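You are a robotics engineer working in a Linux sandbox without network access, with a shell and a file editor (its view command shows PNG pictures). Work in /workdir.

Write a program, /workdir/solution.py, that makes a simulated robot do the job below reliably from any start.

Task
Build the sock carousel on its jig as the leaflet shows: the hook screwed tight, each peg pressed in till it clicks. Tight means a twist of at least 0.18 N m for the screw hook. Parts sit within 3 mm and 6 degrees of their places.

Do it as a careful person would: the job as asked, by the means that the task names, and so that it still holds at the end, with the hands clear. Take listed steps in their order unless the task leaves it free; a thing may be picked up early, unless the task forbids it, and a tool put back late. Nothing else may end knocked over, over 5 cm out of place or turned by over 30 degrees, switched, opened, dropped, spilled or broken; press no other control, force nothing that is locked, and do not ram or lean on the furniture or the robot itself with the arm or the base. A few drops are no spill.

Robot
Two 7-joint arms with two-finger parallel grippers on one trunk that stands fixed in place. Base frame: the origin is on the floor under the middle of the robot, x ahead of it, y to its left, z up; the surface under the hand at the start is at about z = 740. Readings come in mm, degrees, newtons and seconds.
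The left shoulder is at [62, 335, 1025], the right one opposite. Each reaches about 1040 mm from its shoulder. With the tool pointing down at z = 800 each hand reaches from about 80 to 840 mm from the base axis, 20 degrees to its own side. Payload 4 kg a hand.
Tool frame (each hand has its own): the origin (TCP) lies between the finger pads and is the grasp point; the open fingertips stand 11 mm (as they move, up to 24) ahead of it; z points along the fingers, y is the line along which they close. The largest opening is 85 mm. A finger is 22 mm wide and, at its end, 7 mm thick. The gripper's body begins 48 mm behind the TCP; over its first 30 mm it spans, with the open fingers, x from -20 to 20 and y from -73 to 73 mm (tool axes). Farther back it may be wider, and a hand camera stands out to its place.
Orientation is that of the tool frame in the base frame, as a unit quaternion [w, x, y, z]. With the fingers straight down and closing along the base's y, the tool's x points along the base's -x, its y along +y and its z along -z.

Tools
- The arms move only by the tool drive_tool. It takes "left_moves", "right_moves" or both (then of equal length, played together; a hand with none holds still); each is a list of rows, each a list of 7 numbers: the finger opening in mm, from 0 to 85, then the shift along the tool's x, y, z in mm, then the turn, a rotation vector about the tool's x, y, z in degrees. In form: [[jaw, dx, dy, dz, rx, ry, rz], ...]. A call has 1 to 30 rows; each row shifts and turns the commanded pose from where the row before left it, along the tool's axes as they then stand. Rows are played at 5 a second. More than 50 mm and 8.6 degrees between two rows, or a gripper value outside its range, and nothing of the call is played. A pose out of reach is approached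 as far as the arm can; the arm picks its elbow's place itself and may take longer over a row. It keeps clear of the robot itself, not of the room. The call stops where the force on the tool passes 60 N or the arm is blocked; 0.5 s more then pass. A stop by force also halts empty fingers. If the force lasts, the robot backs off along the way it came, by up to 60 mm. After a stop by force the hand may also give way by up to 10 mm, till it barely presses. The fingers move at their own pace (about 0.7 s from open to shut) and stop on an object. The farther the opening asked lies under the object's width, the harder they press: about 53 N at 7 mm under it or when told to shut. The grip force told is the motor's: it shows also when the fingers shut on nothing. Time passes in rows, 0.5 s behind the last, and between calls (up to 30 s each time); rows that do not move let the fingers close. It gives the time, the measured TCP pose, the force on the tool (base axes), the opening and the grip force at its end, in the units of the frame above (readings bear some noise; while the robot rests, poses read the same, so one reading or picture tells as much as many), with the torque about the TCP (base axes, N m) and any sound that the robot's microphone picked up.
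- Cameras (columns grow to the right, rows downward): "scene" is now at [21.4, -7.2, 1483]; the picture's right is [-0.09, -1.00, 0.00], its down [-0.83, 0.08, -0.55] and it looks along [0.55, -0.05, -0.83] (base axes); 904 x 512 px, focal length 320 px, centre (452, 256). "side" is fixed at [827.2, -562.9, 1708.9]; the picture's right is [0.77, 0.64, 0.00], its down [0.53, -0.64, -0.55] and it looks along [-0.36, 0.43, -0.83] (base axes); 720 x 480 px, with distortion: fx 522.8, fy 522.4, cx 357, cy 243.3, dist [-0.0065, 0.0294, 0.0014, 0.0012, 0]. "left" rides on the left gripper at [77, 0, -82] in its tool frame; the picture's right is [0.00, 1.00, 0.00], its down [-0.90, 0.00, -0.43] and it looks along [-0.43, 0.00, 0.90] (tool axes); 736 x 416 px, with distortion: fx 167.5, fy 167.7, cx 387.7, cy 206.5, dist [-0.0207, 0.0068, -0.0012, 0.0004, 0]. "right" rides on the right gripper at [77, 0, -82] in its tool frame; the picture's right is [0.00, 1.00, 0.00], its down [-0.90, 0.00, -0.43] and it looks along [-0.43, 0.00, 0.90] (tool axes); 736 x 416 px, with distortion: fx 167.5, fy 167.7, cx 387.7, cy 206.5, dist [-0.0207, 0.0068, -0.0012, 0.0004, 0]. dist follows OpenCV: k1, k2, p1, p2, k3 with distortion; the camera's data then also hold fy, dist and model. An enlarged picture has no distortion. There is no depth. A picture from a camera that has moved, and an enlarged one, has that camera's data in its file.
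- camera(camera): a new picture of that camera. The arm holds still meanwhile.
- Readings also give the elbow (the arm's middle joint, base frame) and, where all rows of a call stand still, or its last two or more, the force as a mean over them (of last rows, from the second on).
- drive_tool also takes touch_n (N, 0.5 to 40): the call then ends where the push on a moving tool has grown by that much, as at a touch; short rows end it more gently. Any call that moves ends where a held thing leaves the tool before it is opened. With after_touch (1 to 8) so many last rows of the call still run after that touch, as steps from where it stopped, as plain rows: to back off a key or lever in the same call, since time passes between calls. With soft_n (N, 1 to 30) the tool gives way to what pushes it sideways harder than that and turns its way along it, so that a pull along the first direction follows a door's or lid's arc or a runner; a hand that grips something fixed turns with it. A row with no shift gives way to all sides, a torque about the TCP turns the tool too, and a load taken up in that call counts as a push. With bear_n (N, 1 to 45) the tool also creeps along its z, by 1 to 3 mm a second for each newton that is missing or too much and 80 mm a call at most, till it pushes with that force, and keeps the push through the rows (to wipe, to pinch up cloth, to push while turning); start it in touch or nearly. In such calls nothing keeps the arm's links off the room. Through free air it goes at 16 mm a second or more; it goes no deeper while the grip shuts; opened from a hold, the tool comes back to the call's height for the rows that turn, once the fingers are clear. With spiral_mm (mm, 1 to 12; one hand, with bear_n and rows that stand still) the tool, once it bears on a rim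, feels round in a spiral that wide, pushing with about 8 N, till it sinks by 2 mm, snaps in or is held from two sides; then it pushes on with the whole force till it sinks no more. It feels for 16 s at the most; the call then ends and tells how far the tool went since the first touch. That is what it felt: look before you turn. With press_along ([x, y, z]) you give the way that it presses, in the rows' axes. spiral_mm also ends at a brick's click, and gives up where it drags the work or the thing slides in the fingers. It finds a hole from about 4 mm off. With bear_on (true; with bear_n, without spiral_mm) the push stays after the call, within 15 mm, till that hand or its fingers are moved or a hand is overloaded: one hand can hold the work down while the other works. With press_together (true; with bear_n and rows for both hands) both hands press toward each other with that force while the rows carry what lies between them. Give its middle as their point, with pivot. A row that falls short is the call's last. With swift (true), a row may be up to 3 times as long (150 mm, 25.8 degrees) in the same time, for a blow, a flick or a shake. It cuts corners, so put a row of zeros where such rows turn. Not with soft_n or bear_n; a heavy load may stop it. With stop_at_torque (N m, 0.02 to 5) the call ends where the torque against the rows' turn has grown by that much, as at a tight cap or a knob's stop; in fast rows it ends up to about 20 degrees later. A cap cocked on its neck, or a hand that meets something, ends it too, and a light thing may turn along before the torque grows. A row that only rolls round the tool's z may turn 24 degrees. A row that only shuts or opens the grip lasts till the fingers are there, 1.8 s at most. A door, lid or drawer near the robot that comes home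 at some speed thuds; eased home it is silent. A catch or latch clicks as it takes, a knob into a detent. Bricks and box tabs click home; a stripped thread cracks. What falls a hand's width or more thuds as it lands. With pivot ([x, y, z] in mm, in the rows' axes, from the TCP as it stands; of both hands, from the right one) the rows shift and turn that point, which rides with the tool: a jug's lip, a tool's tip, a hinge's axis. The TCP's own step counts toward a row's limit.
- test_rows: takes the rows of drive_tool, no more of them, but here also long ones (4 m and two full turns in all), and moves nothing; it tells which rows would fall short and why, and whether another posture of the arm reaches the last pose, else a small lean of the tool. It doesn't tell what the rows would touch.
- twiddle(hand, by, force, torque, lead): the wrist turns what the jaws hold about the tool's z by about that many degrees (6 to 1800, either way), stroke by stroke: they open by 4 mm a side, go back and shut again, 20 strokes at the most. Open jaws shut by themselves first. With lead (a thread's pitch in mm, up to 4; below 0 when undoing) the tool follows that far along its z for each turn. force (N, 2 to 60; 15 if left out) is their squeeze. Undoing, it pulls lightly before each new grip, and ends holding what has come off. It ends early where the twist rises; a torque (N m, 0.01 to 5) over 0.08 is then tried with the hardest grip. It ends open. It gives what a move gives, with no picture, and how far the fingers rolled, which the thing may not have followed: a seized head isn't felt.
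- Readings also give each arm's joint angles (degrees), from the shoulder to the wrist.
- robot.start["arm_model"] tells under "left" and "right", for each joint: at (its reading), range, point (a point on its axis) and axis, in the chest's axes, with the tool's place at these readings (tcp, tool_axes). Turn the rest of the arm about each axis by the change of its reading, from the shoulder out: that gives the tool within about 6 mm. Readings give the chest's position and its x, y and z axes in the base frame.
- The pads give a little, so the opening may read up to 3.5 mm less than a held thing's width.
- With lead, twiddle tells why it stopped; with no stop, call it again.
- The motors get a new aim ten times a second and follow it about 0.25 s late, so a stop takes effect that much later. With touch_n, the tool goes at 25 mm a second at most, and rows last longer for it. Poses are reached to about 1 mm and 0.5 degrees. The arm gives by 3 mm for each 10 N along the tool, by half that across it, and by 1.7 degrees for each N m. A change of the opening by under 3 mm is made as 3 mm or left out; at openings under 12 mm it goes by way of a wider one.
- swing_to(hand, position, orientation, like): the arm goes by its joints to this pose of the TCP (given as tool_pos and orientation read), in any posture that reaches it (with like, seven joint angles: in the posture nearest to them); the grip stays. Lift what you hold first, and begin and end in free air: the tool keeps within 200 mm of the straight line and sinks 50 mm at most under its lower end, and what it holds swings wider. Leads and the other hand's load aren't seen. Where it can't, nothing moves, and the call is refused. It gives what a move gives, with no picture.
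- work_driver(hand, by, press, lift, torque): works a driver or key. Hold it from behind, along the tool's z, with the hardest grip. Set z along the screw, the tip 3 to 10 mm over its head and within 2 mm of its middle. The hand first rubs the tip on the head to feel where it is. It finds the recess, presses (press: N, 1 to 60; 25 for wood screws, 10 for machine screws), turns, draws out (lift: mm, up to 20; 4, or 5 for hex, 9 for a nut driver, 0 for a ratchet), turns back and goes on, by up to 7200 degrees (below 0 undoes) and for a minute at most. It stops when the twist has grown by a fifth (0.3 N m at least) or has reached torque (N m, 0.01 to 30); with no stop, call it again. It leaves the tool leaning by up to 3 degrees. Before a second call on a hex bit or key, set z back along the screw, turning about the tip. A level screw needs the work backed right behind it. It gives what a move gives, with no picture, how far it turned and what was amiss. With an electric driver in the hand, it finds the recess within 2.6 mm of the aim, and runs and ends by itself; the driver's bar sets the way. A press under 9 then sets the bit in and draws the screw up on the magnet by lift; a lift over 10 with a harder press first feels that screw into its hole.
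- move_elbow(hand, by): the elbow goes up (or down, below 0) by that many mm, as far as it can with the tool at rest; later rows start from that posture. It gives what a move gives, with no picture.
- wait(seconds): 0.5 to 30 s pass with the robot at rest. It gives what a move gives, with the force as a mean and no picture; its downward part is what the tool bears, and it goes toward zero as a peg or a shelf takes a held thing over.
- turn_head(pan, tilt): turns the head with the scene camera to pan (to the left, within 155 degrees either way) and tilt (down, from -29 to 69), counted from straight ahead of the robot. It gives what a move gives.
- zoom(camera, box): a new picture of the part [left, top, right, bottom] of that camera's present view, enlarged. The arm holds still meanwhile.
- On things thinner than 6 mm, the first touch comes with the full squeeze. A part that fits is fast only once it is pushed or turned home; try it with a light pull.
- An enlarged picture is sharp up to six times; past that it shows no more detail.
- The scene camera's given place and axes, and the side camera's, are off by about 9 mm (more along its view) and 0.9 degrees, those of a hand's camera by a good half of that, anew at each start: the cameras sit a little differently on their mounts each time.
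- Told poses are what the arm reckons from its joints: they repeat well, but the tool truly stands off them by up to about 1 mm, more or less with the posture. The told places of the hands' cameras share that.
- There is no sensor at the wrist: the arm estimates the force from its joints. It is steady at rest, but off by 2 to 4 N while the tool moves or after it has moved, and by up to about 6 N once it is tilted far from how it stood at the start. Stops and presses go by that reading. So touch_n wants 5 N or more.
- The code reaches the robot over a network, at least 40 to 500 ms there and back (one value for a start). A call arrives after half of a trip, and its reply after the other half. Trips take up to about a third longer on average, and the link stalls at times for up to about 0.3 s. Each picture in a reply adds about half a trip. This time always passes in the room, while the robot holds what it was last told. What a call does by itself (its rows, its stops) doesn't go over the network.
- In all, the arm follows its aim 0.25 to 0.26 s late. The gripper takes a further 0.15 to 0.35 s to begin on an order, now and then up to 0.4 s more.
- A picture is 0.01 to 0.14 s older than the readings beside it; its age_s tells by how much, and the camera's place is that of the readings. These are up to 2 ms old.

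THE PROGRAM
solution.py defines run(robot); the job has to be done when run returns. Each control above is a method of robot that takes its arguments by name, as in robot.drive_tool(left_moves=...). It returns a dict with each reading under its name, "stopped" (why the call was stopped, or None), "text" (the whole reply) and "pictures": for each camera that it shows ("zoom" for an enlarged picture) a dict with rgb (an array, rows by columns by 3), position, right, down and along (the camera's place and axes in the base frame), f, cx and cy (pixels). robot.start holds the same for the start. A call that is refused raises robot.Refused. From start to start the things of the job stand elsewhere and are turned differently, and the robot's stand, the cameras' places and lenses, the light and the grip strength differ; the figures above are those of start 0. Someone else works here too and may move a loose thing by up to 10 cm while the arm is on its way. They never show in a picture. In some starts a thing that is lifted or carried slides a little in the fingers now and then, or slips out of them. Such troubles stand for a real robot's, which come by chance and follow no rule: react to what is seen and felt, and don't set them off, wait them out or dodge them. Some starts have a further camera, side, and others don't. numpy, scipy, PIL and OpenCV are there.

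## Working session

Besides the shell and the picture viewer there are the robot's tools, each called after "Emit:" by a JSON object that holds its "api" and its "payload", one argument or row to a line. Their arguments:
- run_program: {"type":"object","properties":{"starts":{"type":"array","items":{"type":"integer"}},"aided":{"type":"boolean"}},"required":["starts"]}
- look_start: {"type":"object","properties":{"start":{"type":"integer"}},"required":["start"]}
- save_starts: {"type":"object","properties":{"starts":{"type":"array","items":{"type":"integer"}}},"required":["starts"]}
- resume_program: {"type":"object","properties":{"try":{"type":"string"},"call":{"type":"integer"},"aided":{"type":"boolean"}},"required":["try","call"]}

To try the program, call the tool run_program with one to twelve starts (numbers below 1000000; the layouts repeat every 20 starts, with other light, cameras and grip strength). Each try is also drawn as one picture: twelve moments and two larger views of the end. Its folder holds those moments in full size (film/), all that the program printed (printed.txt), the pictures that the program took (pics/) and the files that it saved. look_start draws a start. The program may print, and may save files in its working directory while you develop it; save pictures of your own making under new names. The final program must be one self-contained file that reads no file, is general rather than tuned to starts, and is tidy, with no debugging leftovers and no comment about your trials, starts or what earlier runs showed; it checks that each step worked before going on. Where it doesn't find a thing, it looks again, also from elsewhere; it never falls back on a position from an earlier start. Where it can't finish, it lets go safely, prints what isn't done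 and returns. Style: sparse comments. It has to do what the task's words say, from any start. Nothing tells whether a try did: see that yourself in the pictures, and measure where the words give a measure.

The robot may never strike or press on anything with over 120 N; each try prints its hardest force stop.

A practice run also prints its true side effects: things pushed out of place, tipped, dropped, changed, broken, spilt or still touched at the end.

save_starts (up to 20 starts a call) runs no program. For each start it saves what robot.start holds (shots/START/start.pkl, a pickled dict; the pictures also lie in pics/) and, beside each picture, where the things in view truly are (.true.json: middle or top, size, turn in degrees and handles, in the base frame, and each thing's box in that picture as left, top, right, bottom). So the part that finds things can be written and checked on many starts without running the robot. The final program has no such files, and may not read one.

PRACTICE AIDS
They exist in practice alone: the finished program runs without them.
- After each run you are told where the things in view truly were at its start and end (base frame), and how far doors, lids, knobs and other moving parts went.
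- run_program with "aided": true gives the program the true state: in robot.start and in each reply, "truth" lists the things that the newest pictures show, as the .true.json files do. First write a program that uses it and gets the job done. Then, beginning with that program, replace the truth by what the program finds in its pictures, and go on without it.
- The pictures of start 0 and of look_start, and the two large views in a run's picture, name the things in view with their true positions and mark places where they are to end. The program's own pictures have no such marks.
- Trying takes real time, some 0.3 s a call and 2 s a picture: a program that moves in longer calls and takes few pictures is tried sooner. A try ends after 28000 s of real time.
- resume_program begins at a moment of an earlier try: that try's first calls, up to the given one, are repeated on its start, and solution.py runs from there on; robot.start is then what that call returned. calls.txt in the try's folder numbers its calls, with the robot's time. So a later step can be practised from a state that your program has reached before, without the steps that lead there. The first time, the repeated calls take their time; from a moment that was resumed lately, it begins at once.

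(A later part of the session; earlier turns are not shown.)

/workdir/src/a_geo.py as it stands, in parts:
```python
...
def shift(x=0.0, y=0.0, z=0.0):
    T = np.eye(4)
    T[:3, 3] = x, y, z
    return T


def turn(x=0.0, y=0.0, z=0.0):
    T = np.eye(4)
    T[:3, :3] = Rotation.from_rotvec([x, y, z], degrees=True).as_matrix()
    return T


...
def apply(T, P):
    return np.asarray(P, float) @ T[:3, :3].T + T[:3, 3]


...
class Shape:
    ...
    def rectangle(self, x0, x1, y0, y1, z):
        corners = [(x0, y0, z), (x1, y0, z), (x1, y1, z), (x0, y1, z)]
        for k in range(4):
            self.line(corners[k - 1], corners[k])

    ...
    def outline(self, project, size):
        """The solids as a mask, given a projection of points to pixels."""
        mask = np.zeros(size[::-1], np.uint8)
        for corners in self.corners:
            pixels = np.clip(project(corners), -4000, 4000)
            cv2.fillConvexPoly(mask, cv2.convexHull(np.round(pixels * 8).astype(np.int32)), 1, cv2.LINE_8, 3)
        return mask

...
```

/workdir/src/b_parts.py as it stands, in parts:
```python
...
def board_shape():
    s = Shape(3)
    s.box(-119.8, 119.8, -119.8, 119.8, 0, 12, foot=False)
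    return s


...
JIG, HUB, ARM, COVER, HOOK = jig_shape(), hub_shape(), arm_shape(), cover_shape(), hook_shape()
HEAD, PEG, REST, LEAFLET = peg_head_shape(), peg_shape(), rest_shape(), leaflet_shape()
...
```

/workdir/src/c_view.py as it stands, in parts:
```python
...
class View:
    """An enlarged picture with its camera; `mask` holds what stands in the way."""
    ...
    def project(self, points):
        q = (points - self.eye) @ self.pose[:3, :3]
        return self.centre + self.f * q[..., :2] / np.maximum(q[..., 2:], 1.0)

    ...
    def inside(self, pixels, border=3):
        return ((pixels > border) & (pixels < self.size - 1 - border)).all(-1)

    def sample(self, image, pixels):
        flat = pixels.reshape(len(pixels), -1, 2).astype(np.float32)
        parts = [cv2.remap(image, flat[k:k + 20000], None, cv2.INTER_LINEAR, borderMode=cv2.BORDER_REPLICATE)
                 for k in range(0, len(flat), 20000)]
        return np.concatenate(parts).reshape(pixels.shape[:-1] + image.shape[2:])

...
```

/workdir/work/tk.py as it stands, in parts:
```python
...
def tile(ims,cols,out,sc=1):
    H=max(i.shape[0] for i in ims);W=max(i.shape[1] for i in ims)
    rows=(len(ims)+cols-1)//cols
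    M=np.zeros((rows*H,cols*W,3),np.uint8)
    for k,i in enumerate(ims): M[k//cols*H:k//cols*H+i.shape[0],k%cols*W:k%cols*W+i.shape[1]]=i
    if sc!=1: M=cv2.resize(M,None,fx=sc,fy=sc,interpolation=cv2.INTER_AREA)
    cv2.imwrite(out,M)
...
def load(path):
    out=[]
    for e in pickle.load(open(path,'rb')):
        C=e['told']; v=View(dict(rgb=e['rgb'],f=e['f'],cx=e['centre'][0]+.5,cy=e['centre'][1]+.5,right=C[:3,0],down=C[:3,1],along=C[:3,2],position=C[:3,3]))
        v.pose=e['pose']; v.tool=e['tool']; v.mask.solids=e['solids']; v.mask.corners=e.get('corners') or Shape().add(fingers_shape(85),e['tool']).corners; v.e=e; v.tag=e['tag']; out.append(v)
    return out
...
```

```bash
cd /workdir && for f in work/dbg.py work/e5a.py work/e5.py work/e6.py work/e7.py work/e8.py work/e9.py work/s1.py work/t1.py work/tk.py work/e3.py; do echo "#### $f"; cat $f; done
```

```text
#### work/dbg.py
import pickle
np.set_printoptions(precision=2, suppress=True, linewidth=200)
LOG=[]
def ps(T): return f"{T[:3,3]} rv{rotvec(T)}"
def show(h,tag=''):
    r=h.reply
    print(f"{tag} t{r['t']} {h.side} {h.pose[:3,3]} F{h.read('force')} T{h.read('torque')} gap {h.gap} gf {h.read('grasp_force')} j7 {h.read('joint angles')[6]} stop {str(r['stopped'])[:110]}", {k:v for k,v in r.items() if k not in h.robot.start and 'stopped' not in k and 'allow' not in k and 'mean' not in k and k not in('truth',)})
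def keep(tag,view,**k):
    LOG.append(dict(tag=tag,rgb=view.rgb,f=view.f,centre=view.centre,told=view.told,pose=view.pose,tool=getattr(view,'tool',None),solids=view.mask.solids,corners=view.mask.corners,**k)); pickle.dump(LOG,open('log.pkl','wb'))
def over(name,view,items):
    im=view.rgb[:,:,::-1].copy()
    for shape,T in items:
        _,p,t=view.visible(shape,T)
        for u in view.project(apply(T,p)): cv2.circle(im,tuple(np.round(u*16).astype(int)),10,(255,0,255),-1,cv2.LINE_AA,4)
    cv2.imwrite(name+'.png',im)
def around(T,r): return apply(T,np.vstack([np.eye(3),-np.eye(3)])*r)
#### work/e5a.py
def setup(robot):
    if not robot.start.get('pictures') or 'left' not in robot.start['pictures'] or 'right' not in robot.start['pictures']:
        robot.start['pictures']={h:robot.camera(camera=h)['pictures'][h] for h in('left','right')}
    L,R=Hand(robot,'left'),Hand(robot,'right')
    L.mount=nudge([-1.85,-3.45,-7.48,.05,-.29,.58]); R.mount=nudge([-3.5,1.02,-3.76,-.18,-.25,-.13])
    R.jig=shift(515.5-2.12,54-4.21,740-1.06)@turn(0.03,-.17,-.13)@turn(z=-45)
    L.jig=shift(515.5-1.02,54-3.2,740.4)@turn(0.04,-.22,-.21)@turn(z=-45)
    return L,R
def trav(h,T,z=960):
    A=h.aim.copy(); A[2,3]=max(A[2,3],z); B=T.copy(); B[2,3]=max(B[2,3],z)
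    d=wrap(heading(B@FLIP)-heading(A@FLIP)); s=-1 if h.side=='left' else 1; sh=np.array([60,-330*s])
    az=lambda X:np.degrees(np.arctan2(X[1,3]-sh[1],X[0,3]-sh[0]))
    j=h.read('joint angles')[6]+s*(d-(az(B)-az(A)))
    d-=s*360*round(j/360)
    M=shift(*(A[:3,3]+B[:3,3])/2)@turn(z=d/2)@shift(*-A[:3,3])@A
    ok=h.go(A,M,B,T)
    if not ok: show(h,'TRAV')
def pts(shape,T): return apply(T,np.vstack([shape.points,shape.cores]))
def inhand(h,shape,rel,name,sp=(3,1,3,1,4,2)):
    v=h.look(pts(shape,h.pose@rel)); T,s=fit([v],shape,v.tool@rel,sp,(2,1.5,1,.7,.5,.5)); d=inv(rel)@inv(v.tool)@T; print(name,'inhand',ps(d),round(s,2)); over(name,v,[(shape,T)]); keep(name,v,T=T)
    return inv(v.tool)@T,v
def pick(h,shape,T,G,jaw,name,sp=FLAT,lift=100):
    h.jaw=jaw; trav(h,shift(z=60)@T@G,900)
    v=h.look(pts(shape,T)); T,s=fit([v],shape,T,sp,(4,3,2,1.5,1,.7,.5)); print(name,ps(T),round(s,2)); keep(name+'_lie',v,T=T)
    h.go(T@G,step=8,touch_n=8); h.grip(0); show(h,'grasp'); h.go(shift(z=lift)@h.aim,step=15)
    return inv(G)
def servo(h,want,tol=.35):
    for k in range(5):
        e=want[:3,3]-h.pose[:3,3]
        if np.hypot(*e[:2])<tol: break
        T=shift(e[0]*(1 if k else .5),e[1]*(1 if k else .5),0)@h.aim
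        h.go(shift(0,3,4)@T,shift(z=2)@T,T,step=1.7)
    print('   servo',k,e)
def place(h,shape,rel,goal,entry,name,jaw,others):
    trav(h,shift(z=entry+14)@goal@inv(rel))
    rel,v=inhand(h,shape,rel,name)
    D=goal@inv(v.tool@rel); want=D@h.pose
    h.go(shift(z=entry+2)@D@h.aim,step=4); servo(h,shift(z=entry+2)@want)
    h.go(shift(z=-entry-5)@h.aim,step=1.5,touch_n=8); print('miss',h.pose[:3,3]-want[:3,3]); show(h)
    if jaw:
        h.grip(jaw); h.go(shift(z=40)@h.aim,step=15)
        v=h.look(pts(shape,goal)); v.mask.add(others,edges=False); T,s=fit([v],shape,goal,(3,3,3,2,2,2)); print(name,'seated',ps(inv(goal)@T),round(s,2)); over(name+'_in',v,[(shape,T)]); keep(name+'_in',v,T=T)
    return rel,want
#### work/e5.py
def run(robot):
    L,R=setup(robot)
    L.go(downward(400,400,1000,90))
    rel=pick(R,HUB,shift(621.4,-120.7,740)@turn(z=48.2-90),downward(0,0,3+finger_reach(58),45),80,'hub')
    place(R,HUB,rel,R.jig@shift(z=70.5),7,'hub',75,Shape())
    trav(R,downward(400,-400,1000,-90))
    v=None
    for k,(x,y,a) in enumerate([(403,220,57),(657,194,-67),(517,270,-108),(725,437,-78)]):
        T=shift(x,y,740.5)@turn(z=a)
        rel=pick(L,ARM,T,downward(-8,0,2.5+finger_reach(20),0 if k else 180),40,f'arm{k}')
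        place(L,ARM,rel,L.jig@turn(z=90*k)@shift(86.1,0,80.5),12,f'arm{k}',34,Shape().add(HUB,L.jig@shift(z=70.5)))
    trav(L,downward(400,400,1000,90))
    rel=pick(R,COVER,shift(486.6,-458.1,740.4),downward(0,0,2+finger_reach(58),0),80,'cover',(20,20,0,0,0,0))
    place(R,COVER,rel,R.jig@turn(z=45)@shift(z=93),24,'cover',72,Shape())
    trav(R,downward(400,-400,1000,-90))
#### work/e6.py
def run(robot):
    L,R=setup(robot); L.jaw=34
    H=shift(571.6,-286.75,754.4)@turn(-1.93,120.94,105.92)
    c=apply(H,[0,0,9]); ax=H[:3,2]
    G=inv(H)@downward(c[0],c[1],743.5+finger_reach(28),np.degrees(np.arctan2(-ax[1],-ax[0])))
    rel=pick(R,HOOK,H,G,50,'hook',(10,10,10,3,3,10))
    rel,v=inhand(R,HOOK,rel,'hook1',(3,3,3,8,8,20))
    trav(R,downward(400,50,1000,-90),1000)
    R.go(shift(400,200,950)@turn(x=45)@turn(z=-90)@FLIP); show(R)
    rel,v=inhand(R,HOOK,rel,'hook2',(3,3,3,8,8,20))
    H=v.tool@rel
    B=min([shift(z=41+24.2)@turn(z=a)@FLIP for a in(0,180)],key=lambda B:(H@B)[0,0])
    L.jaw=30
    L.go(downward(400,400,1100,0),H@B@shift(z=-75)); show(L)
    v=L.look(pts(HOOK,H)); v.mask.add(fingers_shape(28),R.pose); H2,s=fit([v],HOOK,H,(2,2,2,.5,.5,.5),(3,2,1.5,1,.7,.5)); print('recv',ps(inv(H)@H2),s); over('hook3',v,[(HOOK,H2)])
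    L.go(H2@B,step=6,touch_n=8); show(L); L.grip(0); show(L); show(R)
    R.grip(50); R.go(R.aim@shift(z=-50),step=10); show(L)
    v=R.look(pts(HOOK,H)); v.mask.add(fingers_shape(7),L.pose); H3,s=fit([v],HOOK,H,(3,3,3,5,5,5),(3,2,1.5,1,.7,.5)); print('giver sees',ps(inv(H)@H3),s); over('hook4',v,[(HOOK,H3)])
    rel,v=inhand(L,HOOK,inv(B),'hook5',(3,1.5,3,3,4,3))
    R.go(downward(400,-100,1050,-90),downward(400,-400,1000,-90))
    L.go(downward(400,250,1000,0)); 
    top=L.jig@turn(z=45+180*(B[0,0]>0)+270)@shift(z=94.6)
    rel,want=place(L,HOOK,rel,top,23,'hook6',0,Shape())
    print(L.reply['text'])
    v=L.look(pts(HOOK,L.pose@rel),15); over('hook7',v,[])
    robot.zoom(camera='side',box=[385,165,470,230])
    for k in range(5):
        L.drive([[0,0,0,0,0,0,20]]*4,bear_n=8,stop_at_torque=.25); show(L,'turn'); print(L.pose[:3,3]-want[:3,3],heading(L.pose@FLIP))
    robot.zoom(camera='side',box=[385,165,470,230])
#### work/e7.py
def snd(L): return [l for l in L.reply['text'].split('\n') if 'sound' in l or 'crack' in l]
def run(robot):
    L,R=setup(robot); L.jaw=0
    for d in (.04,.06,.14,.26):
        p=R.pose; R.drive([[50,0,0,-d,0,0,0]]*30); print('dz',d*30,(inv(p)@R.pose)[:3,3])
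    for d in (.04,.06,.14,.26):
        p=R.pose; R.drive([[50,0,0,0,0,0,d]]*30); print('rz',d*30,rotvec(inv(p)@R.pose))
    p=R.pose; R.drive([[50,0,0,-.04,0,0,-2]]*30); print('dz+rz',(inv(p)@R.pose)[:3,3])
    p=R.pose; R.drive([[50,0,0,-.24,0,0,12]]*5); print('dz+rz',(inv(p)@R.pose)[:3,3])
    L.drive([[62,0,0,0,0,0,0]]); L.drive([[62,0,0,0,0,0,-22.5]]*8); L.drive([[62,0,0,0,0,0,0]]*3); show(L); L.drive([[0]*7]); L.drive([[0]*7]*3); show(L)
    for k in range(40):
        L.drive([[0,0,0,0,0,0,1.5]]*2+[[0]*7]*3); print(k,L.read('torque'),L.gap,round(heading(L.pose@FLIP),1),snd(L))
        if snd(L) and k>0: 
            for j in range(3):
                L.drive([[0,0,0,0,0,0,1.5]]*2+[[0]*7]*3); print(k,L.read('torque'),L.gap,round(heading(L.pose@FLIP),1),snd(L))
            break
    print(L.reply['text'])
#### work/e8.py
def snd(L): return [l for l in L.reply['text'].split('\n') if 'sound' in l or 'click' in l]
def tr(robot):
    r=robot.zoom(camera='side',box=[355,135,500,260])
    print('      truth',[(t['name'][:12],t['centre'],t['yaw'],t['tilt']) for t in r['truth'] if t['centre'][1]>-150])
def run(robot):
    L,R=setup(robot); L.grip(62); L.go(shift(z=80)@L.aim); L.go(downward(400,400,1000,0)); show(L)
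    p=R.aim; ok=R.go(shift(x=400)@p); show(R,'far'); print(R.reply['text'][-300:]); R.drive([[50,*(np.array([-40,0,0])@p[:3,:3]).tolist(),0,0,0]]*5); show(R,'back'); R.aim=R.pose
    jobs=[((410,-183),'red',3),((473,-229),'yellow',0),((475,-279),'red',0)]
    for n,((x,y),c,k) in enumerate(jobs):
        T=shift(x+.3,y,810)@turn(z=-87)
        R.jaw=40; G=downward(0,0,3+finger_reach(14),180); trav(R,shift(z=50)@T@G,1000)
        v=R.look(pts(HEAD,T)); T,s=fit([v],HEAD,T,(10,10,2,0,0,10),(4,3,2,1.5,1,.7,.5)); print('peg',ps(T),s); over(f'p{n}a',v,[(HEAD,T)]); keep('peg_lie',v,T=T)
        R.go(T@G,step=8,touch_n=8); R.grip(0); show(R,'grasp'); R.go(shift(z=90)@R.aim,step=15); show(R,'lifted')
        rel=inv(G)
        goal=R.jig@turn(z=90*k)@shift(86.1+SLOTS[c],0,94.4)
        trav(R,shift(z=75)@goal@G,1020)
        rel,v=inhand(R,PEG,rel,f'p{n}b')
        A=R.jig@turn(z=90*k)@shift(86.1,0,82.4)
        v=R.look(pts(ARM,A)); v.mask.add(PEG,v.tool@rel,edges=False).add(COVER,R.jig@shift(z=94.6),edges=False); A2,s=fit([v],ARM,A,(3,3,0,0,0,2),(3,2,1.5,1,.7,.5)); print('arm',ps(inv(A)@A2),s); over(f'p{n}c',v,[(ARM,A2),(PEG,v.tool@rel)]); keep('peg_arm',v,T=A2)
        goal=A2@shift(SLOTS[c],0,12)
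        D=goal@inv(v.tool@rel); want=D@R.pose
        R.go(shift(z=62)@D@R.aim,step=4); servo(R,shift(z=62)@want)
        R.go(shift(z=-65)@R.aim,step=2,touch_n=8); print('miss',R.pose[:3,3]-want[:3,3],snd(R)); show(R)
        for j in range(14):
            R.go(shift(z=-2.5)@R.aim,shift(z=-2.5)@R.aim); print('   ',R.pose[:3,3]-want[:3,3],R.read('force'),R.read('torque'),snd(R))
            if j==5 or j==10: tr(robot)
            if snd(R) or R.read('force')[2]>45: break
        print(R.reply['text'][-300:])
        tr(robot)
        R.go(shift(z=R.pose[2,3]-R.aim[2,3])@R.aim); R.grip(34); R.go(shift(z=40)@R.aim,step=15)
        v=R.look(pts(HEAD,goal)); T,s=fit([v],HEAD,goal,(3,3,3,2,2,2),(3,2,1.5,1,.7,.5)); print('seated',ps(inv(goal)@T),round(s,2)); over(f'p{n}d',v,[(HEAD,T)]); keep('peg_in',v,T=T)
#### work/e9.py
KN=set()
def extra(r):
    out={k:v for k,v in r.items() if k not in ('t','text','pictures','truth','stopped') and not k.startswith(('left','right','chest','head'))}
    return out
def tr(robot):
    r=robot.zoom(camera='side',box=[355,135,500,260])
    print('      truth',[(t['name'][:8],t['centre'],t['tilt']) for t in r['truth'] if t['centre'][1]>-150 and ('peg' in t['name'] or 'hub' in t['name'])])
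def both(L,R,A,B,step=2,**o):
    ra,aa=L.rows([A],step); rb,ab=R.rows([B],step); n=max(len(ra),len(rb))
    ra+=[[L.jaw]+[0]*6]*(n+2-len(ra)); rb+=[[R.jaw]+[0]*6]*(n+2-len(rb))
    L.reply=R.reply=L.robot.drive_tool(left_moves=ra,right_moves=rb,**o); L.aim=aa[-1]; R.aim=ab[-1]
def run(robot):
    L,R=setup(robot)
    T=shift(470,-179.5,810)@turn(z=-87); n=0; k=2; c='yellow'
    R.jaw=40; G=downward(0,0,3+finger_reach(14),0); trav(R,shift(z=50)@T@G,1000)
    v=R.look(pts(HEAD,T)); T,s=fit([v],HEAD,T,(10,10,2,0,0,10),(4,3,2,1.5,1,.7,.5)); print('peg',ps(T),s)
    R.go(T@G,step=8,touch_n=8); R.grip(0); R.go(shift(z=90)@R.aim,step=15)
    rel=inv(G); goal=R.jig@turn(z=90*k)@shift(86.1+SLOTS[c],0,94.4)
    trav(R,shift(z=75)@goal@G,1020); show(R)
    rel,v=inhand(R,PEG,rel,f'p{n}b')
    A=R.jig@turn(z=90*k)@shift(86.1,0,82.4)
    v=R.look(pts(ARM,A)); v.mask.add(PEG,v.tool@rel,edges=False).add(COVER,R.jig@shift(z=94.6),edges=False); A2,s=fit([v],ARM,A,(3,3,0,0,0,2),(3,2,1.5,1,.7,.5)); print('arm',ps(inv(A)@A2),s); over(f'p{n}c',v,[(ARM,A2),(PEG,v.tool@rel)])
    goal=A2@shift(SLOTS[c],0,12); D=goal@inv(v.tool@rel); want=D@R.pose
    R.go(shift(z=62)@D@R.aim,step=4); servo(R,shift(z=62)@want)
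    R.go(shift(z=-62.5)@R.aim,step=2.2,touch_n=6); print('miss',R.pose[:3,3]-want[:3,3]); show(R)
    R.grip(34); R.go(shift(z=100)@R.aim,step=15); R.jaw=0; L.jaw=0
    PR=R.jig@shift(142.2,0,94.4+14+.9); PL=L.jig@turn(z=180)@shift(142.2,0,94.4+14+.9)
    GR=PR@downward(0,0,24.2,180); GL=PL@downward(0,0,24.2,180)
    trav(R,shift(z=8)@GR,1000); trav(L,shift(z=8)@GL,1000); show(L); show(R); tr(robot)
    both(L,R,shift(z=-6)@GL,shift(z=-6)@GR); show(L); show(R); print(L.pose[:3,3]-GL[:3,3],R.pose[:3,3]-GR[:3,3]); tr(robot)
    for h,G in ((R,GR),(L,GL)):
        a=h.aim
        for j in range(12):
            h.go(shift(z=-3)@h.aim,shift(z=-3)@h.aim); print('   ',h.pose[:3,3]-G[:3,3],h.read('force'),h.reply['left_force'],extra(h.reply))
            if extra(h.reply): print(h.reply['text'][-300:])
            if h.read('force')[2]>47: break
        tr(robot); h.go(a,step=5)
    both(L,R,shift(z=30)@GL,shift(z=30)@GR,5); tr(robot)
#### work/s1.py
def run(robot):
    L,R=Hand(robot,'left'),Hand(robot,'right')
    for h in (L,R):
        s=1 if h is L else -1
        j=h.read('joint angles')[6]
        h.yaw=90*s*np.sign(j)
        a=h.aim[:3,3]
        h.go(downward(a[0],a[1],max(a[2],1080),0),downward(480,380*s,1080,h.yaw))
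    for h in (L,R):
        s=1 if h is L else -1
        for x,y in ((480,380),(480,80),(620,250),(320,250),(400,400)):
            ok=h.go(downward(x,y*s,1080,h.yaw))
            if not ok: show(h,'short')
            if x==400: continue
            r=robot.zoom(camera=h.side,box=[388-221,0,388+221,250]); v=View(r['pictures']['zoom']); v.tool=v.told@inv(CAMERA); v.mask.add(fingers_shape(85),v.tool)
            keep(h.side,v,truth=r['truth'])
#### work/t1.py
import sys,time; sys.path.insert(0,'work')
from tk import *
ims=[]
J={}
for s in range(20):
    vs=load(glob.glob(f'runs/02[01]_start{s}/log.pkl')[0]); tr={}
    for v in vs:
        for t in v.e['truth']: tr[(t['name'],tuple(t['centre']))]=t
    t0=time.time()
    S=Survey([vs[k] for k in (0,1,4,5)])
    sj=S.search("wood", 12, board_shape(), np.eye(4), range(-45, 45, 3), 2); j=S.jig(); 
    sh=S.refine(JIG,j)[1]
    S.known.add(JIG,j)
    sr=S.search("wood", 70, REST, np.eye(4), range(0, 180, 4), 2); r=S.rest(); l=S.leaflet()
    R=[t for (n,c),t in tr.items() if n=='peg rest'][0]; Lf=([t for (n,c),t in tr.items() if 'leaflet' in n]+[dict(centre=[0,0,0],yaw=0)])[0]
    print(s,'jig',j[:3,3],round(heading(j)-45),[round(a,2) for a,_ in sj],round(sh,2),'rest',r[:2,3]-R['centre'][:2],round(wrap(heading(r)-R['yaw'],180),1),[round(a,2) for a,_ in sr],'leaf',None if l is None else (apply(inv(l),Lf['centre'])[:2],round(wrap(heading(l)-Lf['yaw']-90),1)),round(time.time()-t0,1))
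    J[s]=(j,r,l,list(tr.values()))
    if s in(0,8,13): ims+=[draw(v,[(JIG,j),(REST,r),(LEAFLET,l)]) for v in S.views]
tile(ims,4,'work/m0.png',.55); pickle.dump(J,open('work/layouts.pkl','wb'))
#### work/tk.py
import sys,glob,pickle,json,os
for f in sorted(glob.glob('/workdir/src/[a-y]_*.py')): exec(compile(open(f).read(),f,'exec'))
np.set_printoptions(precision=2, suppress=True, linewidth=200)
def draw(view,items,sc=1.0,reach=None):
    im=cv2.resize(view.rgb[:,:,::-1],None,fx=sc,fy=sc,interpolation=cv2.INTER_CUBIC).copy()
    for shape,T in items:
        _,p,t=view.visible(shape,T)
        for u in view.project(apply(T,p)):
            cv2.circle(im,tuple(np.round(((u+.5)*sc-.5)*16).astype(int)),12,(255,0,255),-1,cv2.LINE_AA,4)
    return im
def tile(ims,cols,out,sc=1):
    H=max(i.shape[0] for i in ims);W=max(i.shape[1] for i in ims)
    rows=(len(ims)+cols-1)//cols
    M=np.zeros((rows*H,cols*W,3),np.uint8)
    for k,i in enumerate(ims): M[k//cols*H:k//cols*H+i.shape[0],k%cols*W:k%cols*W+i.shape[1]]=i
    if sc!=1: M=cv2.resize(M,None,fx=sc,fy=sc,interpolation=cv2.INTER_AREA)
    cv2.imwrite(out,M)
def ps(T): return f"{T[:3,3]} rv{rotvec(T)}"
def fitdims(build,dims,free,stage,nv,spread,reaches):
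    """stage(v)-> list of (view,T); joint fit of dims"""
    dims=dict(dims); v=np.zeros(nv); spread=np.r_[spread,np.full(len(free),3.)]
    for reach in reaches:
        sh=build(**dims); pairs=[]
        for view,T in stage(v):
            idx,p,t=view.visible(sh,T)
            pairs.append((idx,apply(inv(T),view.eye),*view.find_edges(apply(T,p),t@T[:3,:3].T,reach)))
        weight=np.concatenate([p[-1] for p in pairs])
        def mis(u,s): return np.concatenate([((view.project(apply(T,s.edges(eye)[0][idx]))-px)*n).sum(1) for (view,T),(idx,eye,px,n,_) in zip(stage(u),pairs)])
        m=mis(v,sh); J=[(mis(v+.01*e,sh)-m)/.01 for e in np.eye(nv)]
        for k in free:
            for eps in (1e-4,-1e-4):
                s2=build(**{**dims,k:dims[k]+eps})
                if len(s2.points)==len(sh.points) and len(s2.cores)==len(sh.cores): break
            J.append((mis(v,s2)-m)/eps)
        J=np.stack(J,1); left=m
        for soft in (reach,reach/2,reach/4,reach/4):
            w=weight/(1+(left/soft)**2)**2/.25
            st=-np.linalg.solve(J.T@(J*w[:,None])+np.diag(spread**-2.),J.T@(w*m)+np.r_[v,np.zeros(len(free))]/spread**2); left=m+J@st
        v=v+st[:nv]
        for k,x in zip(free,st[nv:]): dims[k]+=x
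    stage(v)
    print('median miss',np.median(np.abs(left[weight>.3])),'share',np.mean((weight>.15)&(np.abs(left)<.4)))
    print({k:round(float(x),2) for k,x in dims.items()})
    return v,dims
def load(path):
    out=[]
    for e in pickle.load(open(path,'rb')):
        C=e['told']; v=View(dict(rgb=e['rgb'],f=e['f'],cx=e['centre'][0]+.5,cy=e['centre'][1]+.5,right=C[:3,0],down=C[:3,1],along=C[:3,2],position=C[:3,3]))
        v.pose=e['pose']; v.tool=e['tool']; v.mask.solids=e['solids']; v.mask.corners=e.get('corners') or Shape().add(fingers_shape(85),e['tool']).corners; v.e=e; v.tag=e['tag']; out.append(v)
    return out
import inspect
dd=lambda f:{k:p.default for k,p in inspect.signature(f).parameters.items()}
#### work/e3.py
def run(robot):
    L,R=Hand(robot,'left'),Hand(robot,'right')
    L.mount=nudge([-1.85,-3.45,-7.48,.05,-.29,.58]); R.mount=nudge([-3.5,1.02,-3.76,-.18,-.25,-.13])
    r=robot.test_rows(left_moves=[[85,0,300,0,0,0,90]]); print(r)
    r=robot.test_rows(left_moves=[[85,0,300,0,0,0,-90]]); print(r)
    L.go(downward(450,380,1050))
    hub=shift(621.4,-120.7,740)@turn(z=48.2-90)
    G=downward(0,0,3+finger_reach(58))
    R.go(shift(z=150)@hub@G, shift(z=60)@hub@G); show(R)
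    v=R.look(around(hub@shift(z=20),30)); hub,s=fit([v],HUB,hub); print('hub',ps(hub),s); over('a_hub',v,[(HUB,hub)])
    R.go(hub@G,step=8,touch_n=8); show(R)
    R.grip(0); show(R)
    R.go(shift(z=150)@hub@G,step=20); show(R)
    def inhand(h,shape,rel,name,pts):
        v=h.look(apply(h.pose@rel,pts)); T,s=fit([v],shape,v.tool@rel,(3,3,3,2,2,2),(2,1.5,1,.7,.5,.5)); print(name,'inhand',ps(inv(rel)@inv(v.tool)@T),s); over(name,v,[(shape,T)]); keep(name,v)
        return inv(v.tool)@T
    rel=inhand(R,HUB,inv(G),'b_hub',around(shift(z=20),32))
    # view from the left hand
    R.go(downward(450,-100,1050,-90)); show(R)
    L.go(shift(450,200,1060)@turn(x=-50)@turn(z=-0)@FLIP@turn(z=-90)); show(L)
    v=L.look(around(R.pose@shift(z=-50),130)); keep('grip',v,other=R.pose); over('c_grip',v,[])
    R.go(downward(450,-100,1050,0)); 
    v=L.look(around(R.pose@shift(z=-50),130)); keep('grip',v,other=R.pose); over('c_grip2',v,[])
    R.go(shift(450,-100,1050)@turn(x=45)@FLIP); 
    v=L.look(around(R.pose,40)); keep('under',v,other=R.pose); over('c_under',v,[])
    L.go(downward(450,380,1050))
    jig=shift(515.5-2.12,54-4.21,740-1.06)@turn(0.03,-.17,-.13)@turn(z=-45)
    goal=jig@shift(z=70)
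    R.go(downward(450,-50,1000,-45),shift(z=40)@goal@inv(rel)); show(R)
    rel=inhand(R,HUB,rel,'d_hub',around(shift(z=20),32))
    v=R.look(apply(jig,[[170,0,12],[-170,0,12],[0,170,12],[0,-170,12]]),0); v.mask.add(HUB,v.tool@rel,False)
    j2,s=fit([v],JIG,jig,(2,2,2,.3,.3,.5)); print('jig',ps(inv(jig)@j2),s); over('e_jig',v,[(JIG,j2)])
    print('tool vs reading',ps(inv(R.pose)@v.tool),'aim',ps(inv(R.aim)@v.tool))
    D=goal@inv(v.tool@rel); want=D@R.pose; R.aim=R.aim; cmd=D@R.aim
    R.go(shift(z=10)@cmd,step=10); print('miss',ps(inv(shift(z=10)@want)@R.pose)); show(R)
    R.go(shift(z=-3)@cmd,step=1.5,touch_n=8); print('miss',ps(inv(want)@R.pose)); show(R); print(R.reply['text'])
    R.grip(75); show(R)
    R.go(shift(z=60)@R.aim,step=15)
    v=R.look(around(goal@shift(z=20),30)); hub,s=fit([v],HUB,goal,(3,3,3,2,2,2)); print('hub',ps(inv(goal)@hub),s); over('f_hub',v,[(HUB,hub)])
    # peg
    peg=shift(410,-183,810)@turn(z=-87+0)
    R.jaw=40
    R.go(shift(z=100)@R.aim,downward(410,-183,960,-87),downward(410,-183,880,-87)); show(R)
    v=R.look(around(peg,30)); keep('peg',v); over('g_peg',v,[])
    R.go(downward(410,-183,810+3+24,-87),step=8,touch_n=8); show(R)
    R.grip(0); show(R)
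    v=R.look(around(peg,30)); keep('peg',v); over('g_peg1',v,[])
    R.go(downward(410,-183,960,-87),step=10); show(R)
    v=R.look(around(R.pose@shift(z=45),45)); keep('pegheld',v); over('g_peg2',v,[])
    R.go(downward(450,-50,1000,-90)); show(R)
    L.go(shift(450,150,1000)@turn(x=-50)@turn(z=-0)@FLIP@turn(z=-90)); show(L)
    for k,yaw in enumerate((-90,-45,0)):
        R.go(downward(450,-50,1000,yaw))
        v=L.look(around(R.pose@shift(z=45),45)); keep('pegside',v,other=R.pose); over(f'h_peg{k}',v,[])
```

View /workdir/start0/pics/000_scene.png

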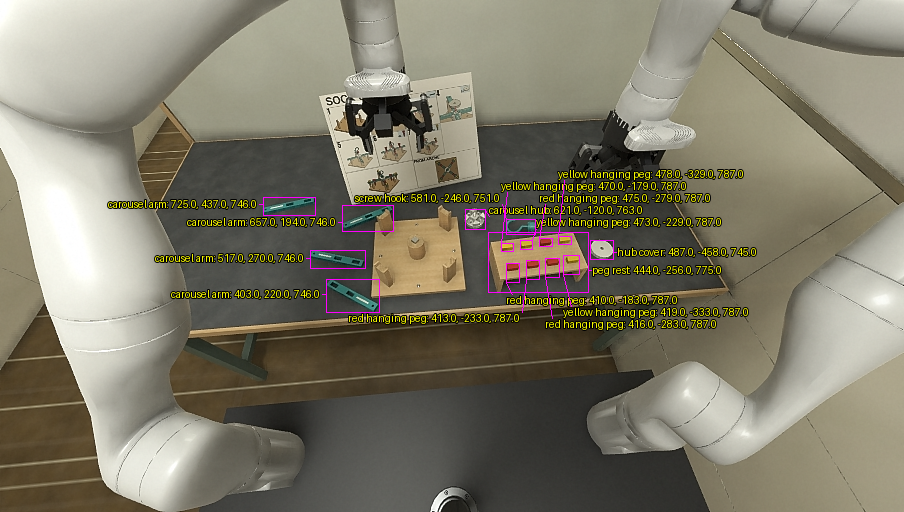

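View /workdir/start0/pics/000_side.png

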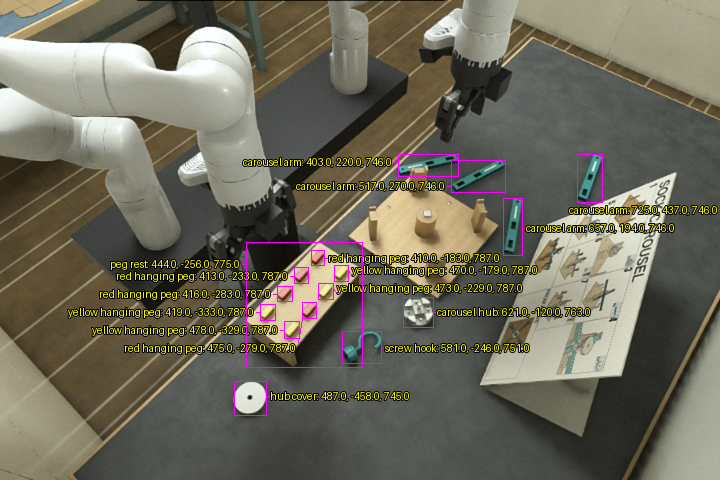

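```bash
cd /workdir && cat > work/t2.py <<'EOF'
import sys,time; sys.path.insert(0,'work')
from tk import *
J=pickle.load(open('work/layouts.pkl','rb'))
W=1; ims=[]
for s in range(20):
    j,r,l,tr=J[s]
    im=np.full((480,640,3),255,np.uint8)
    pr=lambda P:np.c_[(640-np.asarray(P)[:,1])/2,(1000-np.asarray(P)[:,0])/2]
    def put(shape,T,c):
        m=shape.outline(lambda p:pr(apply(T,p)),(640,480)); im[m>0]=c
    put(board_shape(),j@turn(z=45),(150,200,230)); put(REST,r,(100,150,200)); put(LEAFLET,l,(210,210,210))
    for t in tr:
        c=np.array(t['centre']); n=t['name']
        if 'arm' in n: put(ARM,shift(*c)@turn(z=t['yaw']),(120,120,0))
        if 'hub' in n: put(COVER,shift(*c),(0,0,0) if 'cover' not in n else (130,130,130))
        if 'hook' in n: put(HOOK,shift(*c)@turn(z=t['yaw'])@shift(x=-38)@turn(y=90)@turn(z=90),(200,0,0))
    for y in (335,-335): cv2.circle(im,tuple(pr([[62,y]])[0].astype(int)),5,(0,0,255),-1)
    cv2.putText(im,str(s),(10,40),0,1.3,(0,0,0),2); cv2.rectangle(im,(0,0),(639,479),(0,0,0))
    ims.append(im)
tile(ims,5,'work/m0.png',.6)
print(J[0][3])
EOF
python work/t2.py; ls shots/0 shots/0/pics
```

```text
[{'name': 'carousel hub', 'centre': [621.0, -120.0, 763.0], 'size': [58.0, 58.0, 46.0], 'yaw': 48.0, 'tilt': 0, 'foot_top_z': [740.0, 786.0]}, {'name': 'carousel arm', 'centre': [403.0, 220.0, 746.0], 'size': [150.0, 20.0, 12.0], 'yaw': 57.0, 'tilt': 0, 'foot_top_z': [740.0, 752.0]}, {'name': 'carousel arm', 'centre': [657.0, 194.0, 746.0], 'size': [150.0, 20.0, 12.0], 'yaw': -67.0, 'tilt': 0, 'foot_top_z': [740.0, 752.0]}, {'name': 'carousel arm', 'centre': [517.0, 270.0, 746.0], 'size': [150.0, 20.0, 12.0], 'yaw': -108.0, 'tilt': 0, 'foot_top_z': [740.0, 752.0]}, {'name': 'carousel arm', 'centre': [725.0, 437.0, 746.0], 'size': [150.0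, 20.0, 12.0], 'yaw': -78.0, 'tilt': 0, 'foot_top_z': [740.0, 752.0]}, {'name': 'hub cover', 'centre': [487.0, -458.0, 745.0], 'size': [58.0, 58.0, 10.0], 'yaw': 24.0, 'tilt': 0, 'foot_top_z': [740.0, 750.0]}, {'name': 'red hanging peg', 'centre': [410.0, -183.0, 787.0], 'size': [28.0, 14.0, 74.0], 'yaw': -87.0, 'tilt': 0, 'foot_top_z': [750.0, 824.0]}, {'name': 'yellow hanging peg', 'centre': [473.0, -229.0, 787.0], 'size': [28.0, 14.0, 74.0], 'yaw': -87.0, 'tilt': 0, 'foot_top_z': [750.0, 824.0]}, {'name': 'red hanging peg', 'centre': [475.0, -279.0, 787.0], 'size': [28.0, 14.0, 74.0], 'yaw': -87.0, 'tilt': 0, 'foot_top_z': [750.0, 824.0]}, {'name': 'yellow hanging peg', 'centre': [419.0, -333.0, 787.0], 'size': [28.0, 14.0, 74.0], 'yaw': -87.0, 'tilt': 0, 'foot_top_z': [750.0, 824.0]}, {'name': 'red hanging peg', 'centre': [413.0, -233.0, 787.0], 'size': [28.0, 14.0, 74.0], 'yaw': -87.0, 'tilt': 0, 'foot_top_z': [750.0, 824.0]}, {'name': 'yellow hanging peg', 'centre': [470.0, -179.0, 787.0], 'size': [28.0, 14.0, 74.0], 'yaw': -87.0, 'tilt': 0, 'foot_top_z': [750.0, 824.0]}, {'name': 'red hanging peg', 'centre': [416.0, -283.0, 787.0], 'size': [28.0, 14.0, 74.0], 'yaw': -87.0, 'tilt': 0, 'foot_top_z': [750.0, 824.0]}, {'name': 'yellow hanging peg', 'centre': [478.0, -329.0, 787.0], 'size': [28.0, 14.0, 74.0], 'yaw': -87.0, 'tilt': 0, 'foot_top_z': [750.0, 824.0]}, {'name': 'screw hook', 'centre': [581.0, -246.0, 751.0], 'size': [48.0, 28.0, 82.0], 'yaw': 168.0, 'tilt': 97, 'foot_top_z': [726.0, 775.0]}, {'name': 'peg rest', 'centre': [444.0, -256.0, 775.0], 'size': [220.0, 110.0, 70.0], 'yaw': -87.0, 'tilt': 0, 'foot_top_z': [740.0, 810.0]}]
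shots/0:
pics
start.pkl

shots/0/pics:
000_left.json
000_left.png
000_left.true.json
000_right.json
000_right.png
000_right.true.json
000_scene.json
000_scene.png
000_scene.true.json
000_side.json
000_side.png
000_side.true.json
```

View /workdir/work/m0.png

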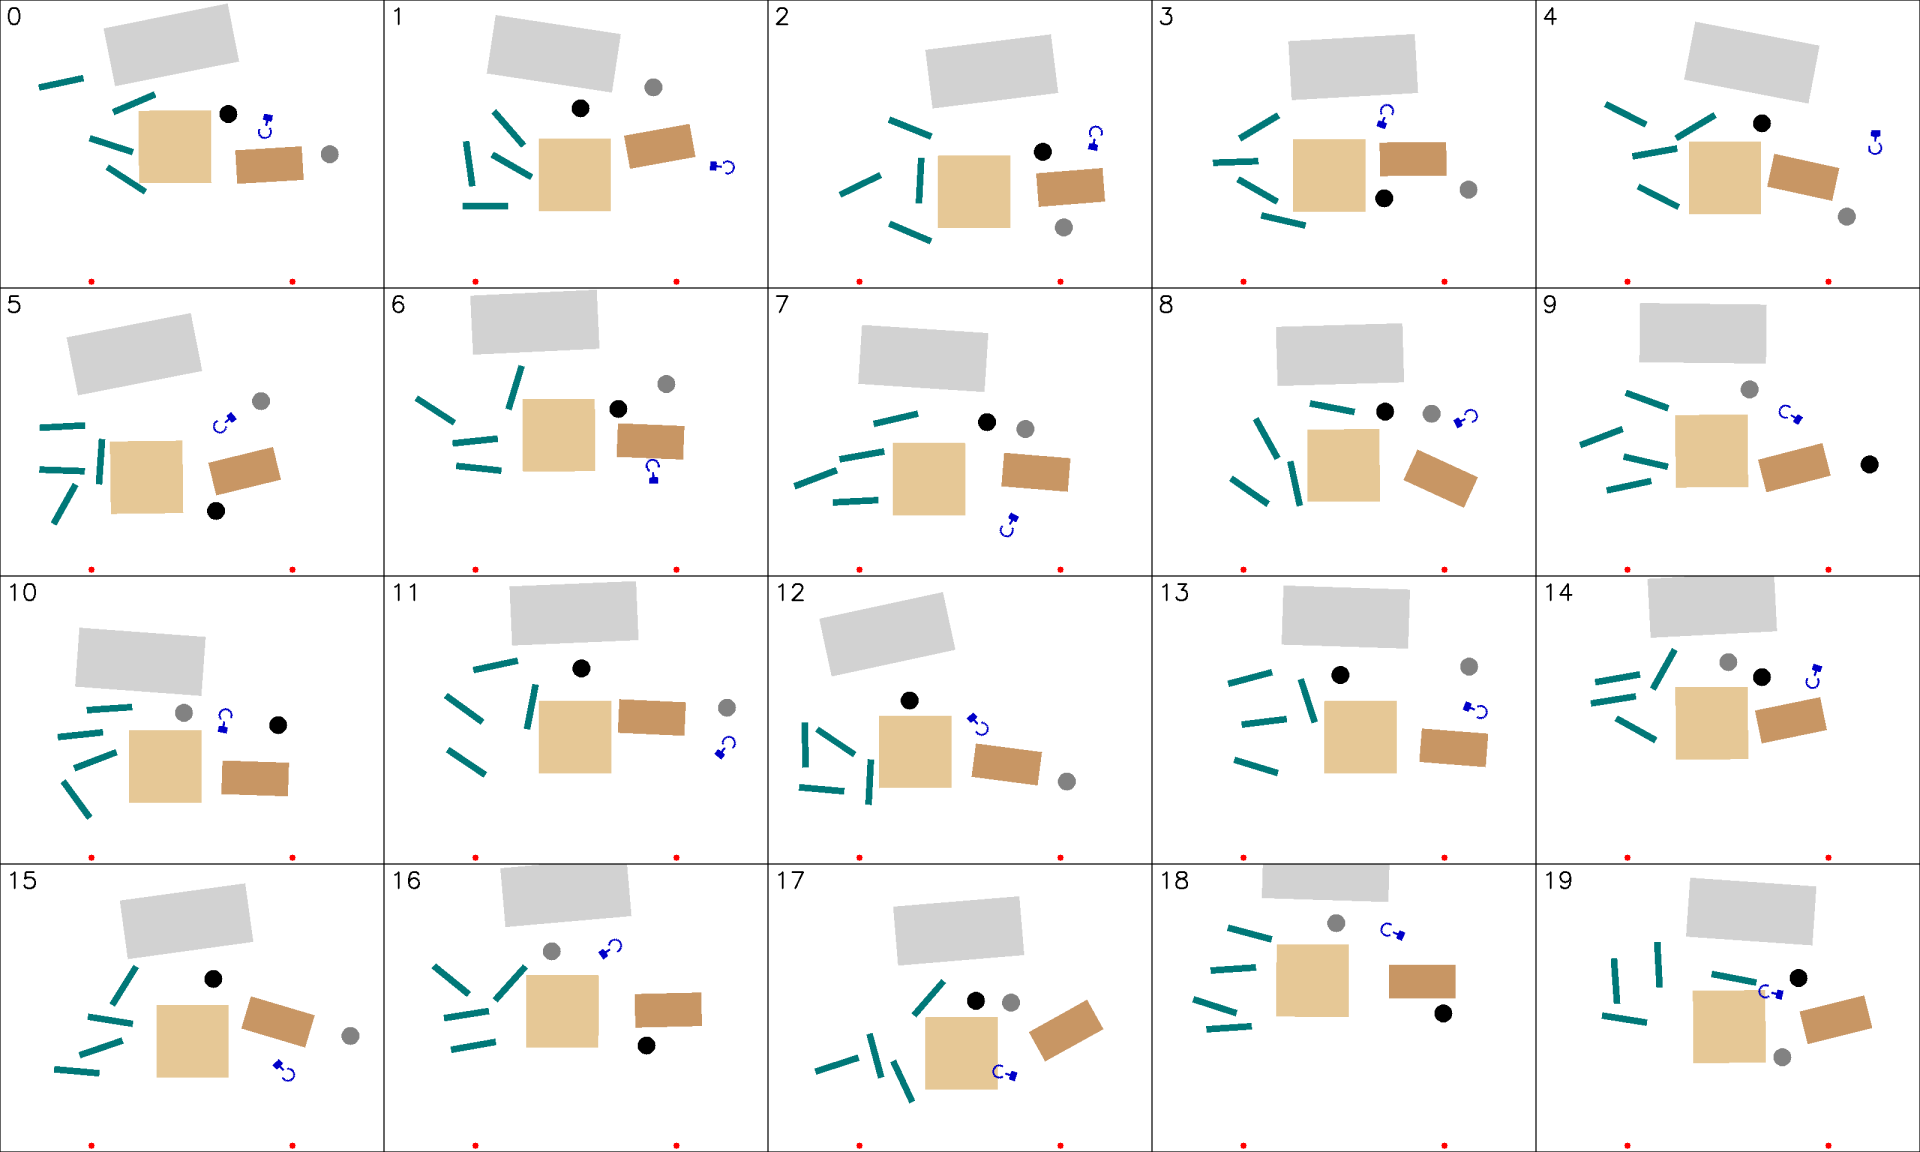

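```bash
cd /workdir && cat > work/t3.py <<'EOF'
import sys,time; sys.path.insert(0,'work')
from tk import *
J=pickle.load(open('work/layouts.pkl','rb'))
ims=[]
for s in range(20):
    j,r,l,tr=J[s]
    st=pickle.load(open(f'shots/{s}/start.pkl','rb'))
    vs=load(glob.glob(f'runs/02[01]_start{s}/log.pkl')[0])+[View(st['pictures'][k]) for k in st['pictures'] if k in('scene','side')]
    u,w=np.meshgrid(np.linspace(210,-210,420),np.linspace(1,0,297))
    P=apply(l,np.dstack([124*w,u,266*w]))
    best=max(vs[-2:],key=lambda v:v.inside(v.project(P)).mean()*cv2.contourArea(v.project(P[[0,0,-1,-1],[0,-1,-1,0]]).astype(np.float32)))
    im=best.sample(best.rgb,best.project(P))[:,:,::-1].copy(); cv2.putText(im,str(s),(10,40),0,1.3,(0,0,255),2); ims.append(im)
tile(ims,5,'work/m0.png',.9)
EOF
python work/t3.py
```

```text
(no output)
```

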